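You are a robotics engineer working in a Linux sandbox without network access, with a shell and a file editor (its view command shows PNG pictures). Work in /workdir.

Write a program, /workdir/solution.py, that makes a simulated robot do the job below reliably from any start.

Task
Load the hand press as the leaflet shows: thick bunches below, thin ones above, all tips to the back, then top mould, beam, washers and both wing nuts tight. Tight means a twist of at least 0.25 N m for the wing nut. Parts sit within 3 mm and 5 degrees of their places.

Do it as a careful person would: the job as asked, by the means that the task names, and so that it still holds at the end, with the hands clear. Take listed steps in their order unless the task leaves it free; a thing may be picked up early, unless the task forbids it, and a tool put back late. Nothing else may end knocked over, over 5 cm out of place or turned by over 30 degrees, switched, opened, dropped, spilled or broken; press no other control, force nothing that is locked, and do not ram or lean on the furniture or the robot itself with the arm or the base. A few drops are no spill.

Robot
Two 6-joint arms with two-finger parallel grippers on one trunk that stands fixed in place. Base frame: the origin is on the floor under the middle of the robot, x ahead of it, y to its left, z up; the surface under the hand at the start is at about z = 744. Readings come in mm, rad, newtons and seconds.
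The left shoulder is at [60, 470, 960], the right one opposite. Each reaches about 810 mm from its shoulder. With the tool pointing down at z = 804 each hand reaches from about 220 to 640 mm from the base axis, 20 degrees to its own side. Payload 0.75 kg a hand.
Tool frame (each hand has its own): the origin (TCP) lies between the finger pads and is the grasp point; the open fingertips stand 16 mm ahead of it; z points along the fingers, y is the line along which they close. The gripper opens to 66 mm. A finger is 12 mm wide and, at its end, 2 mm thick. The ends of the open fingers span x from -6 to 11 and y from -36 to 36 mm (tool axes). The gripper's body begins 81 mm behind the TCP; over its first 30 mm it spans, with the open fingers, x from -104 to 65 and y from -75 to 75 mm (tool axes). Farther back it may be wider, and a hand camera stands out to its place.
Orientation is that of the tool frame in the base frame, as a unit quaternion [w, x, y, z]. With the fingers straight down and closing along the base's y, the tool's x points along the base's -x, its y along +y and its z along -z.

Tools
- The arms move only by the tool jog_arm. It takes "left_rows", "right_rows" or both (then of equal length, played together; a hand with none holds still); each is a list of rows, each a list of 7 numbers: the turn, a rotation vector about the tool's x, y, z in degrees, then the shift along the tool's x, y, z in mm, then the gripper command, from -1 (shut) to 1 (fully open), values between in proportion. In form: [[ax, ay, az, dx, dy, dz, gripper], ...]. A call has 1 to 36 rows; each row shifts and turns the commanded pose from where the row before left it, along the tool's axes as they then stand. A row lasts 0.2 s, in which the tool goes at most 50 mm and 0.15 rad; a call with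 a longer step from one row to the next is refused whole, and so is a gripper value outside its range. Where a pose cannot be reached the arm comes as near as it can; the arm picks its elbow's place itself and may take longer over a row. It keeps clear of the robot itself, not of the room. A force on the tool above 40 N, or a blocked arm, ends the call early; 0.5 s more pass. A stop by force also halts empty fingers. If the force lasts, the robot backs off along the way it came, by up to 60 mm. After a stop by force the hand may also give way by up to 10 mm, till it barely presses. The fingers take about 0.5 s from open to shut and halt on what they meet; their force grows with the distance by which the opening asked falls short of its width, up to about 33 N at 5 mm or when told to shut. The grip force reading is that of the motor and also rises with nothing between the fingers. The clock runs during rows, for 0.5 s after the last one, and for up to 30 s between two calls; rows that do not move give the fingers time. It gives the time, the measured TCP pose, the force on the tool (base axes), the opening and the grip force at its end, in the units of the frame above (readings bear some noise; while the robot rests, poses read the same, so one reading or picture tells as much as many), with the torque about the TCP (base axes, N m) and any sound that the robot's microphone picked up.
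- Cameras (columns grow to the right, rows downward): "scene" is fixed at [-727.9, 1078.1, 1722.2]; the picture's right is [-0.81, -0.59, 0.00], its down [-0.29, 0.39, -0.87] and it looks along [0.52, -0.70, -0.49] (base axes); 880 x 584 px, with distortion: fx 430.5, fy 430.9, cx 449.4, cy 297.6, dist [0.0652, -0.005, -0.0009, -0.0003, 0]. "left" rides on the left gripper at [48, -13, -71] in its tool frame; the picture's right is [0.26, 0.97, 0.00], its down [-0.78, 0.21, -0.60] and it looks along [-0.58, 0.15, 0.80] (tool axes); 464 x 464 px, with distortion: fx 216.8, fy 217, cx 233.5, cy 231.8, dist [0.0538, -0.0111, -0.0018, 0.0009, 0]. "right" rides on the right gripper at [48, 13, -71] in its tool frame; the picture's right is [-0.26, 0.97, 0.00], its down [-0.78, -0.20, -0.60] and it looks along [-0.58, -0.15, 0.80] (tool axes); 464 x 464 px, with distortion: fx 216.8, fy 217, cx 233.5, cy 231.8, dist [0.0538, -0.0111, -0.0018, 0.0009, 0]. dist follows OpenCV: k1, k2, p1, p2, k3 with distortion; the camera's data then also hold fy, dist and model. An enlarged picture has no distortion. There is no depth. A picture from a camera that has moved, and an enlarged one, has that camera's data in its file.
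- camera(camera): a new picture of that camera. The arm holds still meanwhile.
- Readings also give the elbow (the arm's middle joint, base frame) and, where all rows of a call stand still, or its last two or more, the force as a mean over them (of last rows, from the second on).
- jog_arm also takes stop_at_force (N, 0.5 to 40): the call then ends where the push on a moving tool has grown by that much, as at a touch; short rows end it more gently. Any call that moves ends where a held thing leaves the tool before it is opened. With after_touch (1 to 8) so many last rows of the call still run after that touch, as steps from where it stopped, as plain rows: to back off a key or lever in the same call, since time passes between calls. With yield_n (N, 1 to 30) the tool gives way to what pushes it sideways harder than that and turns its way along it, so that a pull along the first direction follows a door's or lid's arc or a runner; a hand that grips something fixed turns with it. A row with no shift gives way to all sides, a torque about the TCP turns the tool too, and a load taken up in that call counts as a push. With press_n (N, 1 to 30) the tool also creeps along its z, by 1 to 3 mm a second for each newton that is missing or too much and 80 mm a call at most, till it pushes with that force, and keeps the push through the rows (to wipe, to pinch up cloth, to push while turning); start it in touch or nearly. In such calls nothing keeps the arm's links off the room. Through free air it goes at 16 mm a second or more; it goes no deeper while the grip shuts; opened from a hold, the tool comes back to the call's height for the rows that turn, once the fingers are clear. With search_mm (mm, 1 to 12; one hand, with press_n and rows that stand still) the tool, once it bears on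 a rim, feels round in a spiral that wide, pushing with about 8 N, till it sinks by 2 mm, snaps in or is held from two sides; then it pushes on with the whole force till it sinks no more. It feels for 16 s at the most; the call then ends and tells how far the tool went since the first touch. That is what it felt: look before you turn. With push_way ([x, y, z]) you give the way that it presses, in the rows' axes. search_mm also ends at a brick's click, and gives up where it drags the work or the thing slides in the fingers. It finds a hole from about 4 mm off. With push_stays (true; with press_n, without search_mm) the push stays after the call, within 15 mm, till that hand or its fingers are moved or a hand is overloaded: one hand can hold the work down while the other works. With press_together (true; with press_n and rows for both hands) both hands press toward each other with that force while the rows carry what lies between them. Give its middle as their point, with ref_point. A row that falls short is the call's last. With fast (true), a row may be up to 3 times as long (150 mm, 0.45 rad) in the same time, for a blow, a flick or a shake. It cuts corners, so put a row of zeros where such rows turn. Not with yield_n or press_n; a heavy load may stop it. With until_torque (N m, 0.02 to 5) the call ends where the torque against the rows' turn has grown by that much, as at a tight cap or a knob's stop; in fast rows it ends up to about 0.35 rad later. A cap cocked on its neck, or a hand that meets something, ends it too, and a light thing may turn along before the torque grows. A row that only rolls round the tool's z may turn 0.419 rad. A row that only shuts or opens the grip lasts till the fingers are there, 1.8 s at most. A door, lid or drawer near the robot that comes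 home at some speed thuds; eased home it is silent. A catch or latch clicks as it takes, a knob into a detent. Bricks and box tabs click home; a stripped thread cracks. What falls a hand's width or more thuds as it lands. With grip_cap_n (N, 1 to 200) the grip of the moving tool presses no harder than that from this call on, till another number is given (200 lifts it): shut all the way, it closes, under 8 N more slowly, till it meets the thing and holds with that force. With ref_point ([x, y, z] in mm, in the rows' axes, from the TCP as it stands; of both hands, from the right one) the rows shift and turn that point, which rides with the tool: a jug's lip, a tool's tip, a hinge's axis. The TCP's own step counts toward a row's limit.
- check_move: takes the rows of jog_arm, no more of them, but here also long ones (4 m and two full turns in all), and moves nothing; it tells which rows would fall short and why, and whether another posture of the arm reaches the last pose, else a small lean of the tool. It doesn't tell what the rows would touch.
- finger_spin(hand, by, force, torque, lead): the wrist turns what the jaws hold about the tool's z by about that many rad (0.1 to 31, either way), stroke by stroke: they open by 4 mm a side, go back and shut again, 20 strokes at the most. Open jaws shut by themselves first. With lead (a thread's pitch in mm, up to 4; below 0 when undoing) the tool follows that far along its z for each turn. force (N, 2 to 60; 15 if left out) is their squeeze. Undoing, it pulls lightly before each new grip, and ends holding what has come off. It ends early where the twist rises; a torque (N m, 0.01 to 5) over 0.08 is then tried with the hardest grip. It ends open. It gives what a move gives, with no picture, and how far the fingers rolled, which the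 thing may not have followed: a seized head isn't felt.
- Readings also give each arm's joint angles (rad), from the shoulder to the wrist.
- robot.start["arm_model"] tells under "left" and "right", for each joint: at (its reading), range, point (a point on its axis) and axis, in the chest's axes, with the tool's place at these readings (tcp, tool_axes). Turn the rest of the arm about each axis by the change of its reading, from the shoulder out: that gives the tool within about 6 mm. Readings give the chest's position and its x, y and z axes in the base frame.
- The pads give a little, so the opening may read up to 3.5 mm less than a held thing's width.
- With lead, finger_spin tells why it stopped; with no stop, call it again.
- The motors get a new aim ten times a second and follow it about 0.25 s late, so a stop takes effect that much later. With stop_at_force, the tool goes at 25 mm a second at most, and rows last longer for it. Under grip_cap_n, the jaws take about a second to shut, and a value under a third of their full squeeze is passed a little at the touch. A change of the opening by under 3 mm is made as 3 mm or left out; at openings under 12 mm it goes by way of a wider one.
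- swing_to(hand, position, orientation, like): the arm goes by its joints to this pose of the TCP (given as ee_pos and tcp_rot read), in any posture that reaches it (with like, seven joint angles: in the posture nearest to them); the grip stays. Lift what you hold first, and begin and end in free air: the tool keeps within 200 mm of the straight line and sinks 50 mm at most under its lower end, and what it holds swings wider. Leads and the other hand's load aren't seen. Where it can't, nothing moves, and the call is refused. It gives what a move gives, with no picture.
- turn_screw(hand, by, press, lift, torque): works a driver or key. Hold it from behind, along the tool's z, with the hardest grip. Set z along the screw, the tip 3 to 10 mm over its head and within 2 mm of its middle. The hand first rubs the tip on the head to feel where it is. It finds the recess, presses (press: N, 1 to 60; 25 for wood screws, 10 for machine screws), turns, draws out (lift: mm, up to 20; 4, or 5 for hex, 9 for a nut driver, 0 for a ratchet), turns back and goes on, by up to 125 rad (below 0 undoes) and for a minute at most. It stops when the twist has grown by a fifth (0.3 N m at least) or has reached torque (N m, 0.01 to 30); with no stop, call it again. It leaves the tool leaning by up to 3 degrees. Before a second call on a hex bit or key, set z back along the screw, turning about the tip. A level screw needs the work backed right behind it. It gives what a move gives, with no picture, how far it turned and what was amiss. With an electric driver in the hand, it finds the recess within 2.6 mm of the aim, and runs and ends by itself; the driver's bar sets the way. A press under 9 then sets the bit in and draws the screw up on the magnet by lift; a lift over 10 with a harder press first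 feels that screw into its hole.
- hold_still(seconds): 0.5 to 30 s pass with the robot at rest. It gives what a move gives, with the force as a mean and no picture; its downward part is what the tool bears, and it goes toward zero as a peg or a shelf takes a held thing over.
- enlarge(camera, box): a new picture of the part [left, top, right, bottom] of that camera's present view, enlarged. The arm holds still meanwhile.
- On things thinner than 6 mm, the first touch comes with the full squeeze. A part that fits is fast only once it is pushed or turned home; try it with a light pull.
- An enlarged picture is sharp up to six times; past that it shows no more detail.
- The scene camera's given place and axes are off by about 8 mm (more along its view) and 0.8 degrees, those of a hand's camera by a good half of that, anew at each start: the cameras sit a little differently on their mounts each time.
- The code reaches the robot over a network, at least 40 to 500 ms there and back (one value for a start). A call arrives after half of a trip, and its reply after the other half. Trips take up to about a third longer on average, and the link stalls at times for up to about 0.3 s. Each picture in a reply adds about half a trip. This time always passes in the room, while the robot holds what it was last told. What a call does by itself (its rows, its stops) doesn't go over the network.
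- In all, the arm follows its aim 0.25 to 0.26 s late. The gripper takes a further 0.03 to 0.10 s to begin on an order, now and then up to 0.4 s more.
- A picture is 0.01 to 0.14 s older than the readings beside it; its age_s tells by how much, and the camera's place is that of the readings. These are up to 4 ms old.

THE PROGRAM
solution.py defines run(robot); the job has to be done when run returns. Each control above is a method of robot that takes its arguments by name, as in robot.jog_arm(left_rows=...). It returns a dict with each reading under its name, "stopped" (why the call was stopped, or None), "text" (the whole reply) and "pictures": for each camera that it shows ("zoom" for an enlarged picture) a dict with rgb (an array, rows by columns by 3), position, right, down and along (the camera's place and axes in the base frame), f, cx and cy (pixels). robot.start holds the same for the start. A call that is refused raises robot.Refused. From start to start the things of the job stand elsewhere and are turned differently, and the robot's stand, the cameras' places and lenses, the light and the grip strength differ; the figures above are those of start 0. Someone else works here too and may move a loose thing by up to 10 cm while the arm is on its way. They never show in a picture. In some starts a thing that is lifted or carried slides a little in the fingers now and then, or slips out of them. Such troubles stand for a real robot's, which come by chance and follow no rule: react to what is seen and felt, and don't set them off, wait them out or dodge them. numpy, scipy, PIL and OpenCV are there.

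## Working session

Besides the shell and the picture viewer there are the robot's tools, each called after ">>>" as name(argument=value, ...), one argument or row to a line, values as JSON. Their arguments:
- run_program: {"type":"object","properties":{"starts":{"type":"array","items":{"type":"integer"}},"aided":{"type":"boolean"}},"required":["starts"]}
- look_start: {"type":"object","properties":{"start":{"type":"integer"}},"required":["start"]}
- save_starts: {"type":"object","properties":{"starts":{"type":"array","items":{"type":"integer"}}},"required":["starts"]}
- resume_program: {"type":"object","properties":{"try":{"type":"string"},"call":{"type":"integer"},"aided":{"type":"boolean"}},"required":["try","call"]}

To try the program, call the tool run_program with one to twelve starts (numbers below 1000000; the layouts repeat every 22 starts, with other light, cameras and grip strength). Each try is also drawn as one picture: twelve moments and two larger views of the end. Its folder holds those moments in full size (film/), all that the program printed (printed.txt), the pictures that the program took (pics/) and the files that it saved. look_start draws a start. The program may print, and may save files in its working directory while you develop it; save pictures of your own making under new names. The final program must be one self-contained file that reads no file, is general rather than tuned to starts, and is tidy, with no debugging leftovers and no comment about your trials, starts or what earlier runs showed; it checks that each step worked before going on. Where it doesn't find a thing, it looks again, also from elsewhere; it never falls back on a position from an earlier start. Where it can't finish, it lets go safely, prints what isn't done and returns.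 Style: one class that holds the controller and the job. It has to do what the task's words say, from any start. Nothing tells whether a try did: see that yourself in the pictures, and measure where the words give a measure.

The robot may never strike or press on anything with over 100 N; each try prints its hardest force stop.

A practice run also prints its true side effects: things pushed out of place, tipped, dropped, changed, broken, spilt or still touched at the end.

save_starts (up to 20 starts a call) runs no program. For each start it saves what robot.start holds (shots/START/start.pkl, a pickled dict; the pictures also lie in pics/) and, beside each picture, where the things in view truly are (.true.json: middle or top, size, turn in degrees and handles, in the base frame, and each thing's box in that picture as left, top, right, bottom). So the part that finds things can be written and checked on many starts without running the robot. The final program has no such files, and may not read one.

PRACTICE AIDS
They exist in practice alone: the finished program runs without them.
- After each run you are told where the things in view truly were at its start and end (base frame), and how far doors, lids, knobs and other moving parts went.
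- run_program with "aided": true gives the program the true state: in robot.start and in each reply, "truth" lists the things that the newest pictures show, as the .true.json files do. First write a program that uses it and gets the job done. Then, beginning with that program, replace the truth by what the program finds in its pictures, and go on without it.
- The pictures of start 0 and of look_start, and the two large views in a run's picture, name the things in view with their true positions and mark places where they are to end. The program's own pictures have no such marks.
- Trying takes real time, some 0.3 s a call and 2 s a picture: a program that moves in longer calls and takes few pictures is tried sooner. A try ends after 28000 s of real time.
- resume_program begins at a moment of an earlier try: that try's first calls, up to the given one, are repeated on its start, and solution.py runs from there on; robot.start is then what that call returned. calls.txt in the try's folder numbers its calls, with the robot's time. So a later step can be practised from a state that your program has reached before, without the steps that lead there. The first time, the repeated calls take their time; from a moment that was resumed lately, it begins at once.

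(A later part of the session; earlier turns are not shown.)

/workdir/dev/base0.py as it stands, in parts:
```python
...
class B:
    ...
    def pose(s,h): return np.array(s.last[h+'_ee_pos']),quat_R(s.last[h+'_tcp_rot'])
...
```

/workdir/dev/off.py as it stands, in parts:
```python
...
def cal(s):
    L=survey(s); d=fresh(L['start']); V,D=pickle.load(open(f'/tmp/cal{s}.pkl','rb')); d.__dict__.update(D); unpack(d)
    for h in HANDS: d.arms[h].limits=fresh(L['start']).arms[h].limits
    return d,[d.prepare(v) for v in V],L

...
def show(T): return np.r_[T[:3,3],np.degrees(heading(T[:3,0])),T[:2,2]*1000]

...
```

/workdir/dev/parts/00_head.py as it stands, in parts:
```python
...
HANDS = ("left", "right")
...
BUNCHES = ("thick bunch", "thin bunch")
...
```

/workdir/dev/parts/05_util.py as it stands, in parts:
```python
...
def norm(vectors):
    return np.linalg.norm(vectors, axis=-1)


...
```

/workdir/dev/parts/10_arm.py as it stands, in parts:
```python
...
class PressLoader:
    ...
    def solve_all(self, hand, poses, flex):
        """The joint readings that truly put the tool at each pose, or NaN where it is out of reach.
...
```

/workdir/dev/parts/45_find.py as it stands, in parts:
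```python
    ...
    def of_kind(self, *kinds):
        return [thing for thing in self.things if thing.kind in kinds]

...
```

```bash
cd /workdir/dev && cat parts/75_handle.py parts/80_screw.py parts/90_job.py; cat build.py dbg.py t11.py p3.py
```

```text
    # ------------------------------------------------------------------ handling things

    def refit(self, thing, views, poses=None, spread=None):
        """The fit of a thing at or near the pose that it is taken to have."""
        for view in views:
            self.anchor(view)
        thing.screens = self.obstacles([thing, *self.of_kind("rack", "board")])
        spread = leeway(thing.shape.loose, thing.pose) if spread is None else spread
        return self.best_fit(thing, [thing.pose] if poses is None else poses, views, spread)

    def close_up(self, hand, thing, side=Z, near=None):
        """An enlarged picture of a thing from close by."""
        self.face(hand, thing.middle, 120 + thing.shape.size, side, near)
        return self.zoom(hand, apply(thing.pose, thing.shape.skin), 14)

    def inspect(self, hand, thing, near=None):
        """Measures a thing from close by, after seeking it if it is not where it was. Gives the views."""
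        missed = []
        while len(missed) < 4:
            sides = [Z] if thing.kind != "wing nut" else [(-0.5, 0.5, 1), (-0.2, -0.5, 1)]
            views = [self.close_up(hand, thing, side, near) for side in sides]
            fit = self.refit(thing, views, thing.pose @ turns(Z, (0, 180) if thing.kind in BUNCHES else (0,)))
            self.say('inspect', thing.kind, fit.share, fit.met, gap(thing.pose, fit.pose)[:3])  #DBG
            if self.convincing(thing, fit):
                thing.pose = self.right_way_round(thing, fit.pose, views) if "mould" in thing.kind else fit.pose
                return views
            missed.append(thing.pose[:3, 3])
            self.seek(hand, thing, missed)
        raise Trouble(f"the {thing.kind} is nowhere to be seen")

    @staticmethod
    def convincing(thing, fit, part=0.3):
        return fit.share > 0.62 and fit.met > part * len(thing.shape.edges)

    def seek(self, hand, thing, missed):
        """Looks for a thing, first round where it was and then all over, but not where it has been missed."""
        if len(missed) == 1:
            self.face(hand, thing.middle, 230 + thing.shape.size)
            views, span = [self.look(hand)], 170 + thing.shape.size
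        else:
            views, span = self.look_round(), np.inf
        if thing.kind in FLAT:
            thing.pose = self.find_flat(thing, views, self.bench_grid(5, thing.middle, span) + 12 * Z).pose
            return
        for fit in self.find_small(thing, views, self.bench_grid(2, thing.middle, span), 1):
            if fit.worth > 0.08 and all(norm(fit.pose[:3, 3] - place) > 10 for place in missed[1:]):
                thing.pose = fit.pose
                return

    def pick(self, thing, way, views):
        hand, hold, arm = way.hand, way.hold, self.arms[way.hand]
        arm.way, arm.grip, thing.pose = way, hold.wide, way.pose
        self.travel(hand, way.over)
        view = self.look(hand)
        spread = leeway(thing.shape.loose, thing.pose) / 2
        fit = self.fit(thing, thing.pose, [view], spread)
        self.say('hover', fit.share, fit.met, gap(thing.pose, fit.pose)[:3], np.degrees(np.arcsin(self.tool(hand)[2, :2])))  #DBG
        if not self.convincing(thing, fit, 0.1):
            raise Trouble(f"the {thing.kind} has moved")
        thing.pose = self.fit(thing, fit.pose, [*views, view], spread).pose
        grasp = thing.pose @ hold.pose
        self.settle(hand, moved(grasp, 16 * Z), 1.5, 4)
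        self.settle(hand, moved(grasp, hold.sink * Z), 1.2, 1, 3)
        if hold.sink:
            self.glide(hand, grasp, 3, free=False)
        self.say('at grasp', gap(grasp, self.tool(hand)))  #DBG
        self.set_grip(hand, 0, 1, grip_cap_n=thing.shape.squeeze)
        self.say('shut', self.opening(hand), self.reading[hand + '_grasp_force'])  #DBG
        if abs(self.opening(hand) - hold.width + 1) > 3.5:
            raise Trouble(f"the fingers missed the {thing.kind}")
        arm.held, arm.load = thing, thing.shape.weight
        arm.hold = moved(inverse(hold.pose), (inverse(self.tool(hand)) @ grasp)[:3, 3] * (1, 0, 1))
        self.glide(hand, moved(grasp, way.rise * Z), 8)

    def feel_hold(self, hand, *watchers):
        """Measures where a hand holds its thing, which may have slid in the fingers."""
        arm, thing = self.arms[hand], self.arms[hand].held
        views = [self.zoom(eye, apply(thing.pose, thing.shape.skin), 18) for eye in (hand, *watchers)]
        if not self.still_holds(hand):
            raise Trouble(f"the {thing.kind} has slipped out")
        tool = self.tool(hand)
        fit = self.refit(thing, views, spread=lever(thing.pose[:3, 3] - tool[:3, 3]) @ leeway(SLIDE, tool))
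        self.say('hold', fit.share, fit.met, mm(gap(arm.hold, inverse(tool) @ fit.pose)), mm(np.sqrt(np.diag(fit.doubt))))  #DBG
        thing.pose, arm.hold = fit.pose, inverse(tool) @ fit.pose

    def lower(self, way, height, step=5.0):
        """Takes a held thing to a height on its rods, and tells how far it has stayed above that."""
        arm = self.arms[way.hand]
        self.glide(way.hand, level(way.pose, self.table + height) @ inverse(arm.hold), step, free=False, rest=1)
        self.say('lower', height, mm(gap(level(way.pose, self.table), arm.held.pose)), self.reading[way.hand + '_wrist_force'])  #DBG
        return arm.held.pose[2, 3] - self.table - height

    def watch(self, hand):
        """Turns the other hand's camera on a held thing, from the side that the holding hand cannot judge."""
        thing, other, across = self.arms[hand].held, OTHER[hand], self.tool(hand)[:3, 1]
        across = across * np.sign(across @ (self.arms[other].shoulder - thing.middle))
        self.face(other, thing.middle, 170 + thing.shape.size, across + 0.6 * Z)
        return other

    def find_rods(self, way):
        """Brings the holes of a held thing over the rods and sets them lightly on the tips."""
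        hand, arm, thing = way.hand, self.arms[way.hand], self.arms[way.hand].held
        top, watchers = level(way.pose, self.table + ROD_TOP), []
        for attempt in range(10):
            self.settle(hand, moved(top, 8 * Z) @ inverse(arm.hold), 1.5, 3)
            if attempt or "mould" not in thing.kind:
                watchers = watchers or [self.watch(hand)]
                self.feel_hold(hand, *watchers)
            aside = rot_z(2.4 * attempt) @ X * (attempt > 3)
            self.settle(hand, moved(top, aside + 3 * Z) @ inverse(arm.hold), 0.6, 1.5, 8)
            self.say('over', mm(gap(top, thing.pose)))  #DBG
            short = self.lower(way, ROD_TOP - 4, 2)
            if thing.kind == "wing nut":
                self.feel_hold(hand, *watchers)
                self.say('tip', mm(gap(top, thing.pose)))  #DBG
                if thing.pose[2, 3] < top[2, 3] - 1.3:
                    return
            elif short < 2.5 or self.lower(way, ROD_TOP - 7, 2) < 3.5:
                return
        raise Trouble(f"the {thing.kind} does not go onto the rods")

    def slide_down(self, way):
        """Slides a held thing down the rods, and shakes it where it catches."""
        if way.pose[2, 3] < self.table + ROD_STEP:
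            self.lower(way, ROD_STEP + 5)
            for attempt in range(5):
                if self.arms[way.hand].held.pose[2, 3] < self.table + ROD_STEP - 4 or self.lower(way, ROD_STEP - 8.5, 3) < 4.5:
                    break
                self.bear(way.hand, SHAKE * (1 + attempt / 4))
                self.say('shaken')  #DBG
        self.lower(way, way.pose[2, 3] - self.table + (6 if self.arms[way.hand].held.kind == "washer" else -2))

    def put(self, way):
        hand, arm, thing = way.hand, self.arms[way.hand], self.arms[way.hand].held
        self.travel(hand, way.over)
        self.feel_hold(hand)
        if not self.on_rods(thing.shape, way.pose):
            tool = moved(way.pose @ inverse(arm.hold), (way.drop + 0.5) * Z)
            self.settle(hand, moved(tool, 8 * Z), 1.5, 4)
            self.settle(hand, tool, 0.7, 1, 4)
        elif thing.kind == "wing nut":
            self.start_nut(way)
        else:
            self.find_rods(way)
            self.slide_down(way)
        self.say('at put', way.drop, mm(gap(way.pose, arm.held.pose)), np.degrees(np.arcsin(self.tool(hand)[2, :2])))  #DBG
        thing.pose, arm.held, arm.load = way.pose, None, 0.0
        self.set_grip(hand, way.hold.wide, 1, grip_cap_n=200)
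        self.glide(hand, moved(self.tool(hand), (HOVER - way.drop) * Z), 12)

    def let_go(self, hand):
        """Lays back whatever a hand still holds, unless it is on the rods, and lifts the hand clear."""
        arm, thing = self.arms[hand], self.arms[hand].held
        if thing:
            caught = self.on_rods(thing.shape, thing.pose) and thing.pose[2, 3] < self.table + ROD_TOP
            if self.still_holds(hand) and not caught:
                return self.put(arm.way)
            arm.held, arm.load = None, 0.0
        if arm.grip == 0:
            self.set_grip(hand, arm.way.hold.wide, 1, grip_cap_n=200)
            self.lift(hand)

    # ------------------------------------------------------------------ screwing

    def easy_steps(self, hand, q, obstacles, opening):
        """Which steps of a joint path are smooth, well within reach and clear of everything."""
        easy = (self.strain(hand, q) < 4) & (q[:, 2] > 0.68)
        easy[easy] = [self.arm_room(hand, k, opening, obstacles) > 1 for k in q[easy]]
        return easy[1:] & easy[:-1] & smooth(q)

    def swing_nut(self, way, height, angle):
        """Turns a held nut about its rod by an angle, or as far as the arm easily can."""
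        hand, arm, angles = way.hand, self.arms[way.hand], np.arange(0, angle, 0.05 * np.sign(angle))
        pose = level(way.pose, self.table + height)
        q = self.solve_all(hand, pose @ turns(Z, np.degrees(angles)) @ inverse(arm.hold), arm.q[4])
        easy = self.easy_steps(hand, q, self.obstacles([arm.held]), way.hold.wide)
        easy[:easy.argmax()] = angle < 0
        if count := leading(easy & smooth(q)):
            self.follow({hand: list(q[:count + 1])}, free=angle > 0)
            way.pose = way.pose @ frame(rotation=rot_z(angles[count]))
        self.say('swing', angles[count], mm(gap(way.pose, arm.held.pose)), self.reading[hand + '_wrist_force'], self.opening(hand))  #DBG

    def start_nut(self, way):
        """Sets a held nut on the tip of its rod and turns it till the thread takes it."""
        self.settle(way.hand, level(way.pose, self.table + ROD_TOP + 9) @ inverse(self.arms[way.hand].hold), 3, 3)
        self.swing_nut(way, ROD_TOP + 9, 1.0)
        self.find_rods(way)
        self.park(OTHER[way.hand])
        self.swing_nut(way, ROD_TOP - 4.5, -2.0)

    def sweeps(self, nut):
        """All clockwise sweeps that a hand can make round a nut, leaning at each step as suits the arm."""
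        obstacles, sweeps, ring = self.obstacles([nut]), [], np.array(turns(Z, np.arange(360, -1, -4)))
        seat = np.r_[nut.pose[:2, 3], self.table + NUT_SEAT]
        for hand, flex, (holds, slant) in product(HANDS, (1, -1), NUT_GRIPS):
            poses = np.array([ring @ hold.pose for hold in holds])
            low, high = ([self.solve_all(hand, frame(seat + up * Z) @ row, flex) for row in poses] for up in (0, HOVER))
            best = (np.argmin([self.strain(hand, a) + self.strain(hand, b) + 3 * hold.cost
                               for a, b, hold in zip(low, high, holds)], 0), np.arange(len(ring)))
            easy = np.tile(self.easy_steps(hand, np.array(low)[best], obstacles, OPEN) & smooth(np.array(high)[best]), 2)
            sweeps += [Record(hand=hand, flex=flex, width=holds[0].width, slant=slant, yaws=np.radians(-4 * run),
                              poses=poses[best][run % (len(ring) - 1)])
                       for run in np.split(np.arange(len(easy)), np.flatnonzero(~easy) + 1)[1:]
                       if len(run) > 5 and run[0] < len(ring)]
        if not sweeps:
            raise Trouble("no hand can turn the wing nut")
        return sweeps

    def best_stroke(self, nut, most):
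        """The sweep, and the step in it, that fit the wings well and give a long turn."""
        options = []
        for sweep in nut.sweeps:
            misfit = np.max(wrap(heading(nut.pose[:3, 0]) - sweep.yaws, np.pi)[:, None] / sweep.slant, 1)
            worth = (np.minimum(sweep.yaws - sweep.yaws[-1], most + 0.5) / (1 + misfit ** 2 + misfit ** 8)
                     / (1 + 0.5 * (sweep.width > 40) + 1.5 * self.parked(sweep.hand)))
            for tried, yaw in nut.vain:
                worth[(np.abs(sweep.yaws - yaw) < 0.15) & (tried is sweep)] /= 3
            options.append((worth.max(), sweep, worth.argmax()))
        return max(options, key=lambda option: option[0])[1:]

    @staticmethod
    def wind(nut, angle):
        nut.pose = moved(nut.pose, LEAD * angle * Z, angle * Z)

    def read_nut(self, hand, nut):
        """Measures how far a nut has turned on its rod. Gives the height at which it is seen."""
        view = self.zoom(hand, apply(nut.pose, nut.shape.skin), 14)
        spread = leeway((0.4, 0.4, 2, 0.005, 0.005, 0.15))
        fit = self.refit(nut, [view], spread=spread)
        if fit.share < 0.75:
            fit = self.refit(nut, [view], nut.pose @ turns(Z, range(0, 180, 15)), spread)
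        self.say('nut', fit.share, fit.met, mm(gap(nut.pose, fit.pose)), fit.pose[2, 3] - self.table)  #DBG
        if not self.convincing(nut, fit, 0.15):
            raise Trouble("the wing nut is not on its rod")
        self.wind(nut, wrap(gap(nut.pose, level(fit.pose, 0))[5], np.pi))
        return fit.pose[2, 3]

    def gauge(self, nut):
        """Measures from the side how high a nut stands."""
        hand = self.nearer_hand(nut.middle)
        self.park(OTHER[hand])
        self.face(hand, nut.middle, 150, unit(self.arms[hand].shoulder - nut.middle) + 0.1 * Z)
        nut.pose[2, 3] = self.read_nut(hand, nut)

    def slack(self, nut):
        """How far a nut stands above its seat."""
        return nut.pose[2, 3] - self.table - NUT_SEAT

    def twist(self, hand, nut, tools):
        """Turns a gripped nut clockwise, in short steps near its seat, and tells whether it has got tight.

        It is tight when the wrist feels the torque and the wings pry the fingers apart.
        """
        arm = self.arms[hand]
        q = self.solve_all(hand, tools, arm.q[4])
        q, least = list(q[:leading(smooth([arm.q, *q]))]), self.opening(hand)
        while q:
            count, facing = int(np.clip((self.slack(nut) - 0.5) / LEAD / 0.07, 2, 34)), heading(self.tool(hand)[:3, 1])
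            try:
                self.follow({hand: q[:count]}, free=False, rest=1, until_torque=1.5)
                q = q[count:]
            except Trouble:
                q = []
            self.wind(nut, wrap(heading(self.tool(hand)[:3, 1]) - facing))
            least, torque = min(least, self.opening(hand)), self.reading[hand + "_ft_torque"][2]
            pried = self.opening(hand) - least
            self.say('  tw', self.slack(nut), torque, self.opening(hand), arm.q[[2, 4]])  #DBG
            if torque > TIGHT - 0.05 * min(len(nut.vain), 6) and (pried > 0.3 or least > 40):
                return True
            if pried > 3:
                break
        return False

    def stroke(self, nut, most):
        """Grips a nut, turns it by at most an angle and lets go. Tells whether it is tight."""
        (sweep, first), before = self.best_stroke(nut, most), self.slack(nut)
        hand, angles = sweep.hand, sweep.yaws[first] - sweep.yaws
        tools = np.array([frame(nut.pose[:3, 3] - LEAD * angle * Z) @ pose
                          for angle, pose in zip(angles, sweep.poses) if 0 <= angle <= most])
        self.park(OTHER[hand])
        self.arms[hand].grip = OPEN
        self.travel(hand, self.solve(hand, moved(tools[0], (HOVER - before) * Z), sweep.flex))
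        self.settle(hand, tools[0], 2, 1.5, 4)
        self.set_grip(hand, 0, 1)
        o = self.opening(hand)  #DBG
        tight = abs(self.opening(hand) - sweep.width) < 6 and self.twist(hand, nut, frame(-Z) @ tools)
        self.set_grip(hand, OPEN, 1)
        self.lift(hand)
        self.read_nut(hand, nut)
        self.say('stroke', hand, sweep.flex, sweep.width, np.degrees(np.arccos(-tools[[0, len(tools) // 2, -1], 2, 2])).round(), 4 * len(tools) - 4, o, round(np.degrees((before - self.slack(nut)) / LEAD)), self.slack(nut), tight)  #DBG
        if before - self.slack(nut) < 0.2 * LEAD:
            nut.vain.append((sweep, sweep.yaws[first]))
        return tight

    def screw(self, nut, slack):
        """Runs a nut down till it stands that far above its seat or is tight. Tells whether it is tight."""
        nut.sweeps, nut.vain, gauged = self.sweeps(nut), [], ROD_TOP
        for _ in range(120):
            if self.slack(nut) < gauged - max(1, 0.6 * gauged):
                self.gauge(nut)
                gauged = self.slack(nut)
                self.say('GAUGE', gauged)  #DBG
            if self.slack(nut) < slack + 0.1:
                break
            if self.stroke(nut, (self.slack(nut) - slack) / LEAD):
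                return True
        return False

    # ------------------------------------------------------------------ the job

    def advance(self, thing, goal):
        """Makes one move that brings a thing towards a pose. Gives the hand if it has got there."""
        pick = self.plan(thing, goal).pick
        self.park(OTHER[pick.hand])
        views = self.inspect(pick.hand, thing, pick.over)
        move = self.plan(thing, goal)
        self.say('plan', move.pick.hand, move.cost, move.direct)  #DBG
        self.park(OTHER[move.pick.hand])
        self.pick(thing, move.pick, views)
        self.put(move.put)
        return move.direct and move.put.hand

    def bring(self, thing, goal):
        for _ in range(5):
            try:
                if hand := self.advance(thing, goal):
                    return hand
            except Trouble as trouble:
                self.say('TROUBLE', trouble)  #DBG
                for hand in HANDS:
                    self.let_go(hand)
import sys,glob,pickle,zlib,base64
def source(): return ''.join(open(f).read() for f in sorted(glob.glob('/workdir/dev/parts/*.py')))
if __name__=='__main__':
    s=source()
    if len(sys.argv)>1:
        s+=open('/workdir/dev/dbg.py').read()+'\nSTATE=None\n'
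        if len(sys.argv)>2:
            m=pickle.load(open(f'/workdir/runs/{sys.argv[2]}/log.pkl','rb'))['marks'][sys.argv[3]]
            s+='STATE=%r\n'%base64.b64encode(zlib.compress(m)); print('resume at call',pickle.loads(m)['ncall'])
        s+=open(sys.argv[1]).read()
    compile(s,'solution.py','exec'); open('/workdir/solution.py','w').write(s)


import pickle, time, traceback, base64, zlib
np.set_printoptions(precision=2, suppress=True, linewidth=200)
class Dbg(PressLoader):
    def __init__(s, robot, state=None):
        s.ncall = 0; s.log = []; s.vlog = []; s.txt = open('log.txt', 'w'); s.marks = {}; s.fits = []
        if state is None: super().__init__(robot)
        else:
            s.__dict__.update(pickle.loads(zlib.decompress(base64.b64decode(state)))); s.robot = robot; unpack(s)
    def call(s, name, **k):
        t = time.time(); r = super().call(name, **k); s.ncall += 1
        s.log.append(dict(n=s.ncall, name=name, k={a: b for a, b in k.items() if 'rows' not in a}, wall=time.time() - t, r={a: b for a, b in r.items() if a not in ('pictures', 'text')}, q={h: s.arms[h].q.copy() for h in HANDS}, cmd={h: s.arms[h].command.copy() for h in HANDS}))
        if r.get('stopped'): s.say('STOPPED', r['stopped'])
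        odd = {a: b for a, b in r.items() if not a.startswith(('left_', 'right_', 'chest', 'clock', 'truth', 'text', 'pictures', 'stop', 'taken')) and 'joints allow' not in a}
        if odd and name != 'enlarge': s.say('ODD', odd)
        if 'truth' in r: s.truth = r['truth']
        return r
    def make_view(s, hand, picture):
        v = super().make_view(hand, picture); v.n = s.ncall
        d = {a: b for a, b in v.__dict__.items() if a not in ('light', 'free')}; d['rgb'] = cv2.imencode('.jpg', v.rgb, [cv2.IMWRITE_JPEG_QUALITY, 96, cv2.IMWRITE_JPEG_SAMPLING_FACTOR, cv2.IMWRITE_JPEG_SAMPLING_FACTOR_444])[1]; d['things'] = [(t.kind, t.pose.copy()) for t in s.things]; s.vlog.append(d); return v
    def refit(s, thing, views, *a, **k):
        f = super().refit(thing, views, *a, **k); s.fits.append(([v.n for v in views], thing.kind, f.pose)); return f
    def say(s, *a): print('[%d %.0fs]' % (s.ncall, s.reading['clock']), *[round(float(x), 2) if isinstance(x, float) else x for x in a], file=s.txt, flush=True)
    def mark(s, name):
        D = {k: v for k, v in s.__dict__.items() if k not in ('robot', 'log', 'vlog', 'txt', 'marks', 'fits')}
        s.marks[name] = pickle.dumps(pack(D)); s.say('MARK', name)
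    def finish(s, **extra):
        pickle.dump(dict(log=s.log, views=s.vlog, marks=s.marks, fits=s.fits, start=s.robot.start, **extra), open('log.pkl', 'wb'))
def session(robot, body):
    d = Dbg(robot, STATE)
    if STATE is not None:
        d.reading = dict(robot.start)
    try: body(d)
    except Exception: d.say(traceback.format_exc()); print(traceback.format_exc()[-80:])
    d.finish()
def mm(g): return (g * np.repeat([1, 1000], 3)).round(1)
def show(T): return np.r_[T[:3, 3], np.degrees(heading(T[:3, 0])), T[:2, 2] * 1000].round(1)

def pack(D):
    T = D['things']; ix = lambda v: ('#', T.index(v)) if isinstance(v, Thing) else v
    D = {k: ix(v) for k, v in D.items()}; D['things'] = [{k: ix(v) for k, v in vars(t).items() if k not in ('shape', 'screens')} for t in T]
    D['arms'] = {h: Record(**{k: ix(v) for k, v in vars(a).items()}) for h, a in D['arms'].items()}; return D
def unpack(s):
    T = [Thing(t['kind'], t['pose']) for t in s.things]
    for t, u in zip(T, s.things): t.__dict__.update(u)
    s.things = T
    for o in [s, *T, *s.arms.values()]:
        for k, v in list(vars(o).items()):
            if isinstance(v, tuple) and len(v) == 2 and isinstance(v[0], str) and v[0] == '#': setattr(o, k, T[v[1]])
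def get(d, kind): return [t for t in d.things if t.kind == kind][0]
def ball(c, r): return np.array(c) + r * np.r_[np.eye(3), -np.eye(3)]
def lag(d, h='left'): a = d.arms[h]; T, p, x = d.chain(h, a.q); return (np.linalg.solve(np.vstack([np.cross(x, T[:3, 3] - p).T, x.T]), gap(T, a.command)) * 1000).round(0)
def tell(d, name): d.say([(t['centre'], t['yaw'], t['tilt']) for t in getattr(d, 'truth', []) if name in t['name']])
def state(d, tag, h='left'): d.say(tag, d.tool(h)[:3, 3] - Z * d.table, 'open', d.opening(h), d.reading[h + '_grasp_force'], 'lag', lag(d, h), 'F', d.reading[h + '_wrist_force'], d.reading[h + '_ft_torque'])
def body(d):
    for t in d.things:
        if t.done and t is not d.press and t.kind!='wing nut': t.pose=level(t.pose,d.table+[z for k,_,z in STEPS if k==t.kind][0])
    th=d.of_kind('washer')[1]; N=d.of_kind('wing nut')
    if not th.done: d.bring(th,d.press.pose@frame((131,0,116))); th.done=True; d.mark('stack')
    for n,x in zip(N,ROD_X[::-1]):
        if n.done: continue
        if not d.on_rods(n.shape,n.pose):
            h=d.bring(n,d.press.pose@frame((x,0,127.5))); d.mark('nut%d'%x)
        d.screw(n,0.6); n.done=True
    d.mark('down')
    for n in N[::-1]: d.say('TIGHT',d.screw(n,-1.5)); d.gauge(n)
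def run(robot): session(robot,body)
from off import *
from multiprocessing import Pool
cv2.setNumThreads(1)
def best(d,th,st):
    O=d.obstacles([th])
    while True:
        g,o=np.unravel_index(st.costs.argmin(),st.costs.shape)
        if not np.isfinite(st.costs[g,o]): return ' XX'
        if (g,o) in st.ways: return '%2d%s'%(st.costs[g,o],st.ways[g,o].hand[0])
        d.check_way(th.shape,st,g,o,O)
def one(s):
    d,V,L=cal(s); out='%2d'%s
    for kind,xs,z in STEPS:
        T=d.of_kind(kind); out+=' |'+''.join(best(d,t,d.station(t.shape,t.pose)) for t in T)+'>'
        for x,th in zip(xs,T): th.pose=d.press.pose@frame((x,0,z)); th.done=True
        out+=''.join(best(d,t,d.station(t.shape,t.pose,t.shape.drop)) for t in T)
    print(out,flush=True)
with Pool(2) as p: p.map(one,list(map(int,sys.argv[1:])) or S20,1)
```

```bash
cd /workdir/dev && cat off.py c7.py p1.py ed.py lg lr; ls /tmp/cal*.pkl | wc -l; ls /workdir/runs | tail -8; ls /workdir/shots
```

```text
"""offline helpers: from off import *"""
import os; os.environ['OPENBLAS_NUM_THREADS']='1'
import build, sys, glob, json, types
open('/tmp/sol_%d.py'%os.getpid(),'w').write(build.source()); exec(compile(build.source(),'/tmp/sol_%d.py'%os.getpid(),'exec'))
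import pickle, time
from plot import *
np.set_printoptions(precision=2,suppress=True,linewidth=200)
def load(run):
    L=pickle.load(open(f'/workdir/runs/{run}/log.pkl','rb'))
    L['views']=[Record(**dict({'blockers':[],**v},rgb=cv2.imdecode(v['rgb'],1))) for v in L['views']]; return L
def fresh(start): return PressLoader(Record(start=start))
def restore(L,name):
    d=PressLoader.__new__(PressLoader); d.__dict__.update(pickle.loads(L['marks'][name])); unpack(d); return d
S12=[0,1,2,3,4,5,6,8,11,12,14,17]
S20=list(range(20))
def survey(s): return load(('006' if s in S12 else '017')+f'_start{s}')
def cal(s):
    L=survey(s); d=fresh(L['start']); V,D=pickle.load(open(f'/tmp/cal{s}.pkl','rb')); d.__dict__.update(D); unpack(d)
    for h in HANDS: d.arms[h].limits=fresh(L['start']).arms[h].limits
    return d,[d.prepare(v) for v in V],L

def overlay(d,v,items,scale=1.0):
    im=cv2.resize(v.rgb[...,::-1],None,fx=scale,fy=scale,interpolation=cv2.INTER_CUBIC if scale>1 else cv2.INTER_AREA)
    for th,pose in items:
        _,U,N=d.shown_edges(v,th,pose)
        for u in U: cv2.circle(im,tuple(np.round(((u+.5)*scale-.5)*8).astype(int)),6,(255,255,0),-1,cv2.LINE_AA,3)
    return im
def mm(g): return (g * np.repeat([1, 1000], 3)).round(1)
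PressLoader.say=lambda s,*a:None
def show(T): return np.r_[T[:3,3],np.degrees(heading(T[:3,0])),T[:2,2]*1000]

def pack(D):
    T = D['things']; ix = lambda v: ('#', T.index(v)) if isinstance(v, Thing) else v
    D = {k: ix(v) for k, v in D.items()}; D['things'] = [{k: ix(v) for k, v in vars(t).items() if k not in ('shape', 'screens')} for t in T]
    D['arms'] = {h: Record(**{k: ix(v) for k, v in vars(a).items()}) for h, a in D['arms'].items()}; return D
def unpack(s):
    T = [Thing(t['kind'], t['pose']) for t in s.things]
    for t, u in zip(T, s.things): t.__dict__.update(u)
    s.things = T
    for o in [s, *T, *s.arms.values()]:
        for k, v in list(vars(o).items()):
            if isinstance(v, tuple) and len(v) == 2 and isinstance(v[0], str) and v[0] == '#': setattr(o, k, T[v[1]])
def truth(d,L):
    """true things, shifted into our frame by the big parts"""
    T=L['start']['truth']; names={'middle mould':'middle mould','top mould':'top mould','beam':'press beam'}
    A=np.array([[t for t in T if t['name']==names[th.kind]][0]['centre'][:2] for th in d.things if th.kind in names]); B=np.array([th.pose[:2,3] for th in d.things if th.kind in names])
    return [dict(t,centre=np.array(t['centre'])+np.r_[(B-A).mean(0),0]) for t in T]
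from off import *
ims=[]; R=2.3
for s in map(int,sys.argv[1:]):
    d,V,L=cal(s); C=d.top_view(V,grid((180,-650),(850,750),R,d.table+10))
    im=np.ascontiguousarray(C.astype(np.uint8).transpose(1,0,2)[::-1,::-1,::-1]); cv2.putText(im,str(s),(3,20),0,.7,(0,255,255),2)
    px=lambda p:(int((750-p[1])/R),int((850-p[0])/R))
    for k in SMALL:
        for i,t in enumerate(d.of_kind(k)): cv2.putText(im,str(i),np.add(px(t.middle),(-4,4)),0,.4,(255,255,0) if 'thick' in k else (255,0,255),1)
    ims.append(im)
mosaic(ims,3)
from off import *
from multiprocessing import Pool
cv2.setNumThreads(1)
def one(s):
    d,V,L=cal(s); out='%2d'%s; t0=time.time()
    for kind,xs,z in STEPS:
        out+=' |'
        for x,th in zip(xs,d.of_kind(kind)):
            goal=d.press.pose@frame((x,0,z)); o=''
            for _ in range(4):
                if KIND and kind not in KIND: break
                try: m=d.plan(th,goal)
                except Trouble: o+='XXX'; break
                if not o: o='%d'%m.cost
                o+=m.pick.hand[0]; th.pose=m.put.pose
                if m.direct: break
            th.pose=goal; th.done=True; out+=' '+o if o else ''
    print(out,'%.0fs'%(time.time()-t0),flush=True)
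KIND=os.environ.get('K')
with Pool(2) as p: p.map(one,list(map(int,sys.argv[1:])) or S20,1)
def sub(f,a,b,n=1):
    p='/workdir/dev/'+(f if f.endswith('.py') else __import__('glob').glob('parts/'+f+'*',root_dir='/workdir/dev')[0]); s=open(p).read()
    assert s.count(a)>=1 and (n==0 or s.count(a)==n),(f,a[:60],s.count(a)); open(p,'w').write(s.replace(a,b))
def method(f,name,new):
    """replace a method (or top-level function) by new text"""
    import re,glob
    p=glob.glob('/workdir/dev/parts/'+f+'*')[0]; s=open(p).read()
    m=re.search(r'^( *)(@\w+\n *)?def %s\(.*?(?=^\n+\1\S|^\n+\S|\Z)'%name,s,re.S|re.M); assert m,name
    open(p,'w').write(s[:m.start()]+(new.strip('\n')+'\n' if new else '')+s[m.end()+(0 if new else 1):])
#!/bin/bash
# lg run [grep pattern] : compact log
grep -E "${2:-.}" /workdir/runs/$1/log.txt | grep -v "stops so far" | sed -E 's/ +/ /g; s/\[ /[/g; s/ \]/]/g; s/\. / /g; s/\.\]/]/g; s/ [0-9]+s\]/]/; s/-0 /0 /g; s/ \(the readings.*//; s/; the commanded.*//; s/the force on the tool passed its limit//' | cut -c1-${W:-150}
#!/bin/bash
/workdir/dev/lg $1 | awk -F'[][]' "\$2>=$2 && \$2<=$3"
20
024_start9
025_start9
026_start9
027_start9
028_start9
029_start9
030_start0
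031_start0
0
1
10
11
12
13
14
15
16
17
18
19
2
3
4
5
6
7
8
9
```

```bash
cd /workdir/dev && python3 c7.py 0 2 3 4 16 17 && python3 -c "
from PIL import Image; print(Image.open('/tmp/m.png').size)"
```

```text
(1827, 584)
```

View /tmp/m.png

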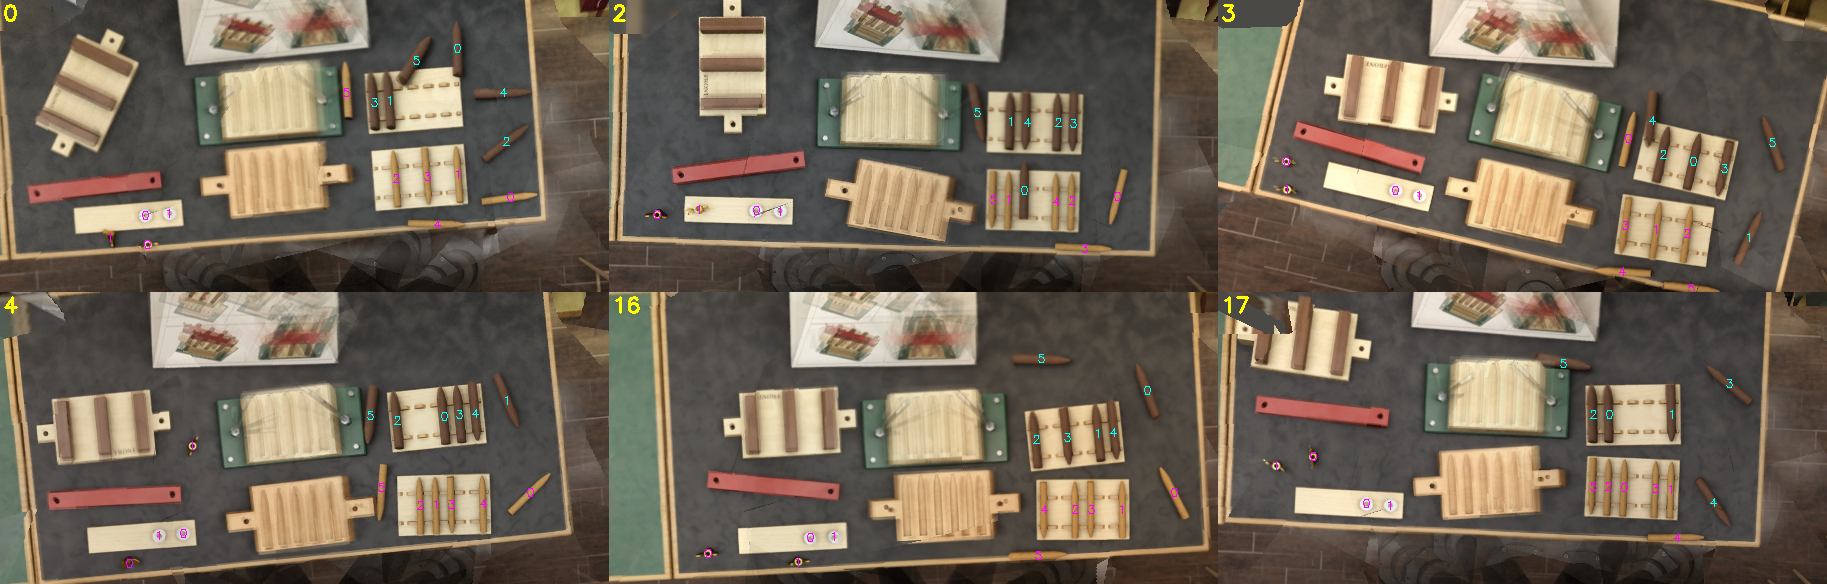

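```bash
cd /workdir/dev && cat > p4.py <<'E'
from off import *
def why(s,kind,i):
    d,V,L=cal(s); th=d.of_kind(kind)[i]; sh=th.shape
    print(s,kind,i,show(th.pose).round(0),'table',round(d.table))
    tools=(th.pose@sh.twins@np.array([h.pose for h in sh.holds])[:,None]).reshape(-1,4,4)
    tools=tools[(tools[:,2,2]<-0.3)&(np.abs(tools[:,2,1])<0.9)]
    for h in HANDS:
        lim=d.arms[h].limits.copy(); d.arms[h].limits=np.array([[-9,9]]*6)
        for f in (1,-1):
            q=d.solve_all(h,tools,f); ex=np.maximum(lim[:,0]-q,q-lim[:,1]); m=np.nan_to_num(ex.max(1),nan=9)
            k=m.argmin()
            if m[k]<0.6: print('  ',h,f,'excess',round(m[k],2),'joint',ex[k].argmax(),'q',q[k],'n ok',(m<0).sum(),'z',tools[k][:3,2],'yz',round(tools[k][2,1],2))
        d.arms[h].limits=lim
d,V,L=cal(0); print(d.arms['right'].limits.T)
for a in [(0,'thick bunch',2),(0,'thin bunch',0),(0,'thin bunch',5),(2,'thin bunch',0),(3,'thin bunch',5),(4,'thin bunch',0),(16,'thick bunch',5),(17,'thick bunch',5),(18,'thick bunch',1),(18,'thin bunch',0),(4,'wing nut',0),(19,'wing nut',0),(16,'wing nut',1)]: why(*a)
E
python3 p4.py
```

```text
[[-3.   -1.8   0.08 -3.   -1.79 -3.  ]
 [ 3.    1.2   3.06  3.    2.16  3.  ]]
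0 thick bunch 2 [ 525. -415.  749. -142.   24.   23.] table 745
   right 1 excess -0.68 joint 1 q [ 0.19  0.52  2.15 -2.23  0.2   0.28] n ok 989 z [ 0.57 -0.02 -0.82] yz -0.47
   right -1 excess -0.68 joint 1 q [ 0.21  0.53  2.03  2.24 -0.24 -1.09] n ok 927 z [ 0.45 -0.11 -0.89] yz 0.31
0 thin bunch 0 [ 396. -423.  748. -172. -144.  -57.] table 745
   right 1 excess -0.8 joint 2 q [ 0.32  0.38  2.25 -0.5   0.49 -0.9 ] n ok 1357 z [ 0.17 -0.18 -0.97] yz -0.15
   right -1 excess -0.75 joint 2 q [-0.24  0.45  2.31 -1.92 -0.64  0.04] n ok 1198 z [ 0.21  0.53 -0.82] yz -0.32
0 thin bunch 5 [638. -48. 753.  94.  43.   3.] table 745
   left 1 excess 0.1 joint 1 q [ 0.73  1.3   0.66  0.22  0.17 -2.12] n ok 0 z [ 0.6  -0.58 -0.55] yz 0.76
   left -1 excess 0.09 joint 1 q [ 0.76  1.29  0.69  2.5  -0.19 -1.26] n ok 0 z [ 0.69 -0.52 -0.51] yz -0.76
   right 1 excess -0.16 joint 1 q [ 0.65  1.04  1.14 -1.26  0.17  2.05] n ok 147 z [ 0.7   0.38 -0.6 ] yz 0.5
   right -1 excess -0.15 joint 1 q [ 0.56  1.05  1.1  -2.16 -0.22 -0.12] n ok 133 z [ 0.5   0.57 -0.65] yz -0.64
2 thin bunch 0 [ 398. -420.  735.   75.   26.   47.] table 731
   right 1 excess -0.79 joint 1 q [ 0.22  0.41  2.25 -0.25  0.43  0.64] n ok 1274 z [ 0.09 -0.08 -0.99] yz -0.05
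   right -1 excess -0.76 joint 2 q [ 0.24  0.42  2.29  2.12 -0.25 -1.74] n ok 1094 z [ 0.32 -0.13 -0.94] yz -0.05
3 thin bunch 5 [ 185. -340.  754.  173.   48.  -32.] table 747
   right 1 excess -0.77 joint 2 q [ 0.78  0.41  2.29  0.13  0.92 -0.88] n ok 1237 z [-0.4  -0.29 -0.87] yz 0.39
   right -1 excess -0.64 joint 2 q [ 0.21  0.51  2.42 -2.35 -1.01  1.31] n ok 1068 z [-0.59  0.45 -0.67] yz 0.68
4 thin bunch 0 [ 388. -470.  740. -136.  -54.  -48.] table 736
   right 1 excess -0.81 joint 1 q [-0.01  0.4   2.24 -0.14  0.34  0.83] n ok 1328 z [ 0.14 -0.04 -0.99] yz 0.07
   right -1 excess -0.77 joint 1 q [ 0.21  0.43  2.28  2.21 -0.5   1.74] n ok 1179 z [ 0.18 -0.33 -0.93] yz 0.1
16 thick bunch 5 [ 696. -245.  741.  177.  -58.   43.] table 734
   right 1 excess -0.23 joint 1 q [ 0.28  0.98  1.4   2.77  0.17 -0.99] n ok 229 z [ 0.76  0.3  -0.57] yz 0.8
   right -1 excess -0.23 joint 1 q [ 0.28  0.97  1.29 -2.25 -0.17  0.95] n ok 242 z [ 0.66  0.3  -0.69] yz -0.69
17 thick bunch 5 [686. -44. 743. 169.  37.  25.] table 732
   right 1 excess 0.04 joint 1 q [ 0.58  1.24  0.8  -0.27  0.15  2.33] n ok 0 z [ 0.71  0.43 -0.56] yz 0.74
   right -1 excess 0.06 joint 1 q [ 0.51  1.26  0.83 -1.48 -0.22  0.38] n ok 0 z [ 0.62  0.63 -0.46] yz -0.74
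18 thick bunch 1 [ 745. -456.  746. -134.   -4.    9.] table 743
   right 1 excess -0.21 joint 1 q [-0.02  0.99  1.35  2.33  0.22  1.88] n ok 218 z [ 0.81  0.16 -0.57] yz -0.76
   right -1 excess -0.21 joint 1 q [ 0.09  0.99  1.33  0.98 -0.25  0.08] n ok 215 z [ 0.82 -0.12 -0.56] yz 0.64
18 thin bunch 0 [ 327. -450.  747.  171.  246.  -55.] table 743
   right 1 excess -0.81 joint 1 q [-0.11  0.39  2.24  0.24  0.75 -1.66] n ok 1269 z [-0.22  0.17 -0.96] yz 0.25
   right -1 excess -0.71 joint 2 q [-0.44  0.44  2.35 -2.28 -0.83  0.6 ] n ok 1180 z [ 0.03  0.59 -0.81] yz 0.08
4 wing nut 0 [ 237.  456.  747.  -72. -927. -344.] table 736
   left 1 excess -0.06 joint 2 q [ 1.7   1.14  3.   -2.13  1.04  1.45] n ok 6 z [ 0.77  0.1  -0.63] yz 0.23
   left -1 excess -0.06 joint 2 q [ 1.7   1.14  3.    1.01 -1.06 -1.7 ] n ok 6 z [ 0.77  0.1  -0.63] yz 0.23
19 wing nut 0 [ 271.  404.  745.  -94. -875.   79.] table 731
   left 1 excess -0.07 joint 1 q [ 1.04  1.13  2.91 -2.38  1.58 -2.41] n ok 2 z [ 0.82 -0.05 -0.57] yz 0.03
   left -1 excess -0.07 joint 1 q [ 1.04  1.13  2.91  0.76 -1.56  0.74] n ok 2 z [ 0.82 -0.05 -0.57] yz 0.03
16 wing nut 1 [227. 308. 732. 100. 146. 462.] table 734
   left 1 excess -0.75 joint 2 q [ 0.74  0.41  2.31  0.07  0.75 -0.71] n ok 64 z [-0.22  0.25 -0.94] yz -0.2
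   left -1 excess -0.67 joint 2 q [ 0.16  0.5   2.38 -2.27 -0.92 -0.44] n ok 56 z [-0.49 -0.46 -0.74] yz 0.44
```

```bash
cd /workdir/dev && cat > p5.py <<'E'
from off import *
for s in (0,2,4,16,18,3):
    d,V,L=cal(s); T=L['start']['truth']
    mm_=[t for t in T if t['name']=='middle mould'][0]; tz=mm_['centre'][2]-13
    print(s,'table',round(d.table,1),'true',tz)
    o=''
    for th in d.of_kind(*BUNCHES):
        c=[t for t in T if 'bunch' in t['name'] and norm(np.array(t['centre'])[:2]-th.pose[:2,3])<15]
        if th.pose[2,3]-d.table<13: o+=' %s(%d,%d) %.1f/%s'%(th.kind[:5],*th.pose[:2,3],th.pose[2,3]-d.table,'%.1f'%(c[0]['centre'][2]-tz) if c else '?')
    print(o)
E
python3 p5.py
```

```text
0 table 745.1 true 744.0
 thin (395,-423) 3.3/8.0 thin (334,-255) 8.5/8.0 thin (638,-47) 7.9/8.0 thick(738,-302) 12.2/14.0 thick(524,-414) 4.0/10.0 thick(637,-408) 7.1/10.0
2 table 730.8 true 730.0
 thin (397,-420) 3.9/8.0 thin (279,-343) 11.1/8.0 thick(590,-97) 8.4/10.0
4 table 736.2 true 736.0
 thin (387,-469) 3.7/8.0 thin (400,-127) 10.0/8.0 thick(600,-416) 8.0/10.0 thick(566,-102) 8.8/10.0
16 table 734.2 true 733.0
 thin (389,-550) 4.5/8.0 thin (243,-238) 7.7/8.0 thick(624,-487) 6.1/10.0 thick(696,-244) 7.0/10.0
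18 table 743.1 true 743.0
 thin (326,-450) 4.2/8.0 thin (444,-489) 6.6/8.0 thin (435,-159) 4.8/8.0 thick(744,-455) 3.0/10.0 thick(667,-168) 8.3/10.0
3 table 747.1 true 746.0
 thin (532,-193) 7.0/8.0 thin (224,-179) 11.0/8.0 thin (185,-339) 7.2/8.0 thick(303,-472) 6.5/10.0 thick(522,-525) 8.8/10.0
```

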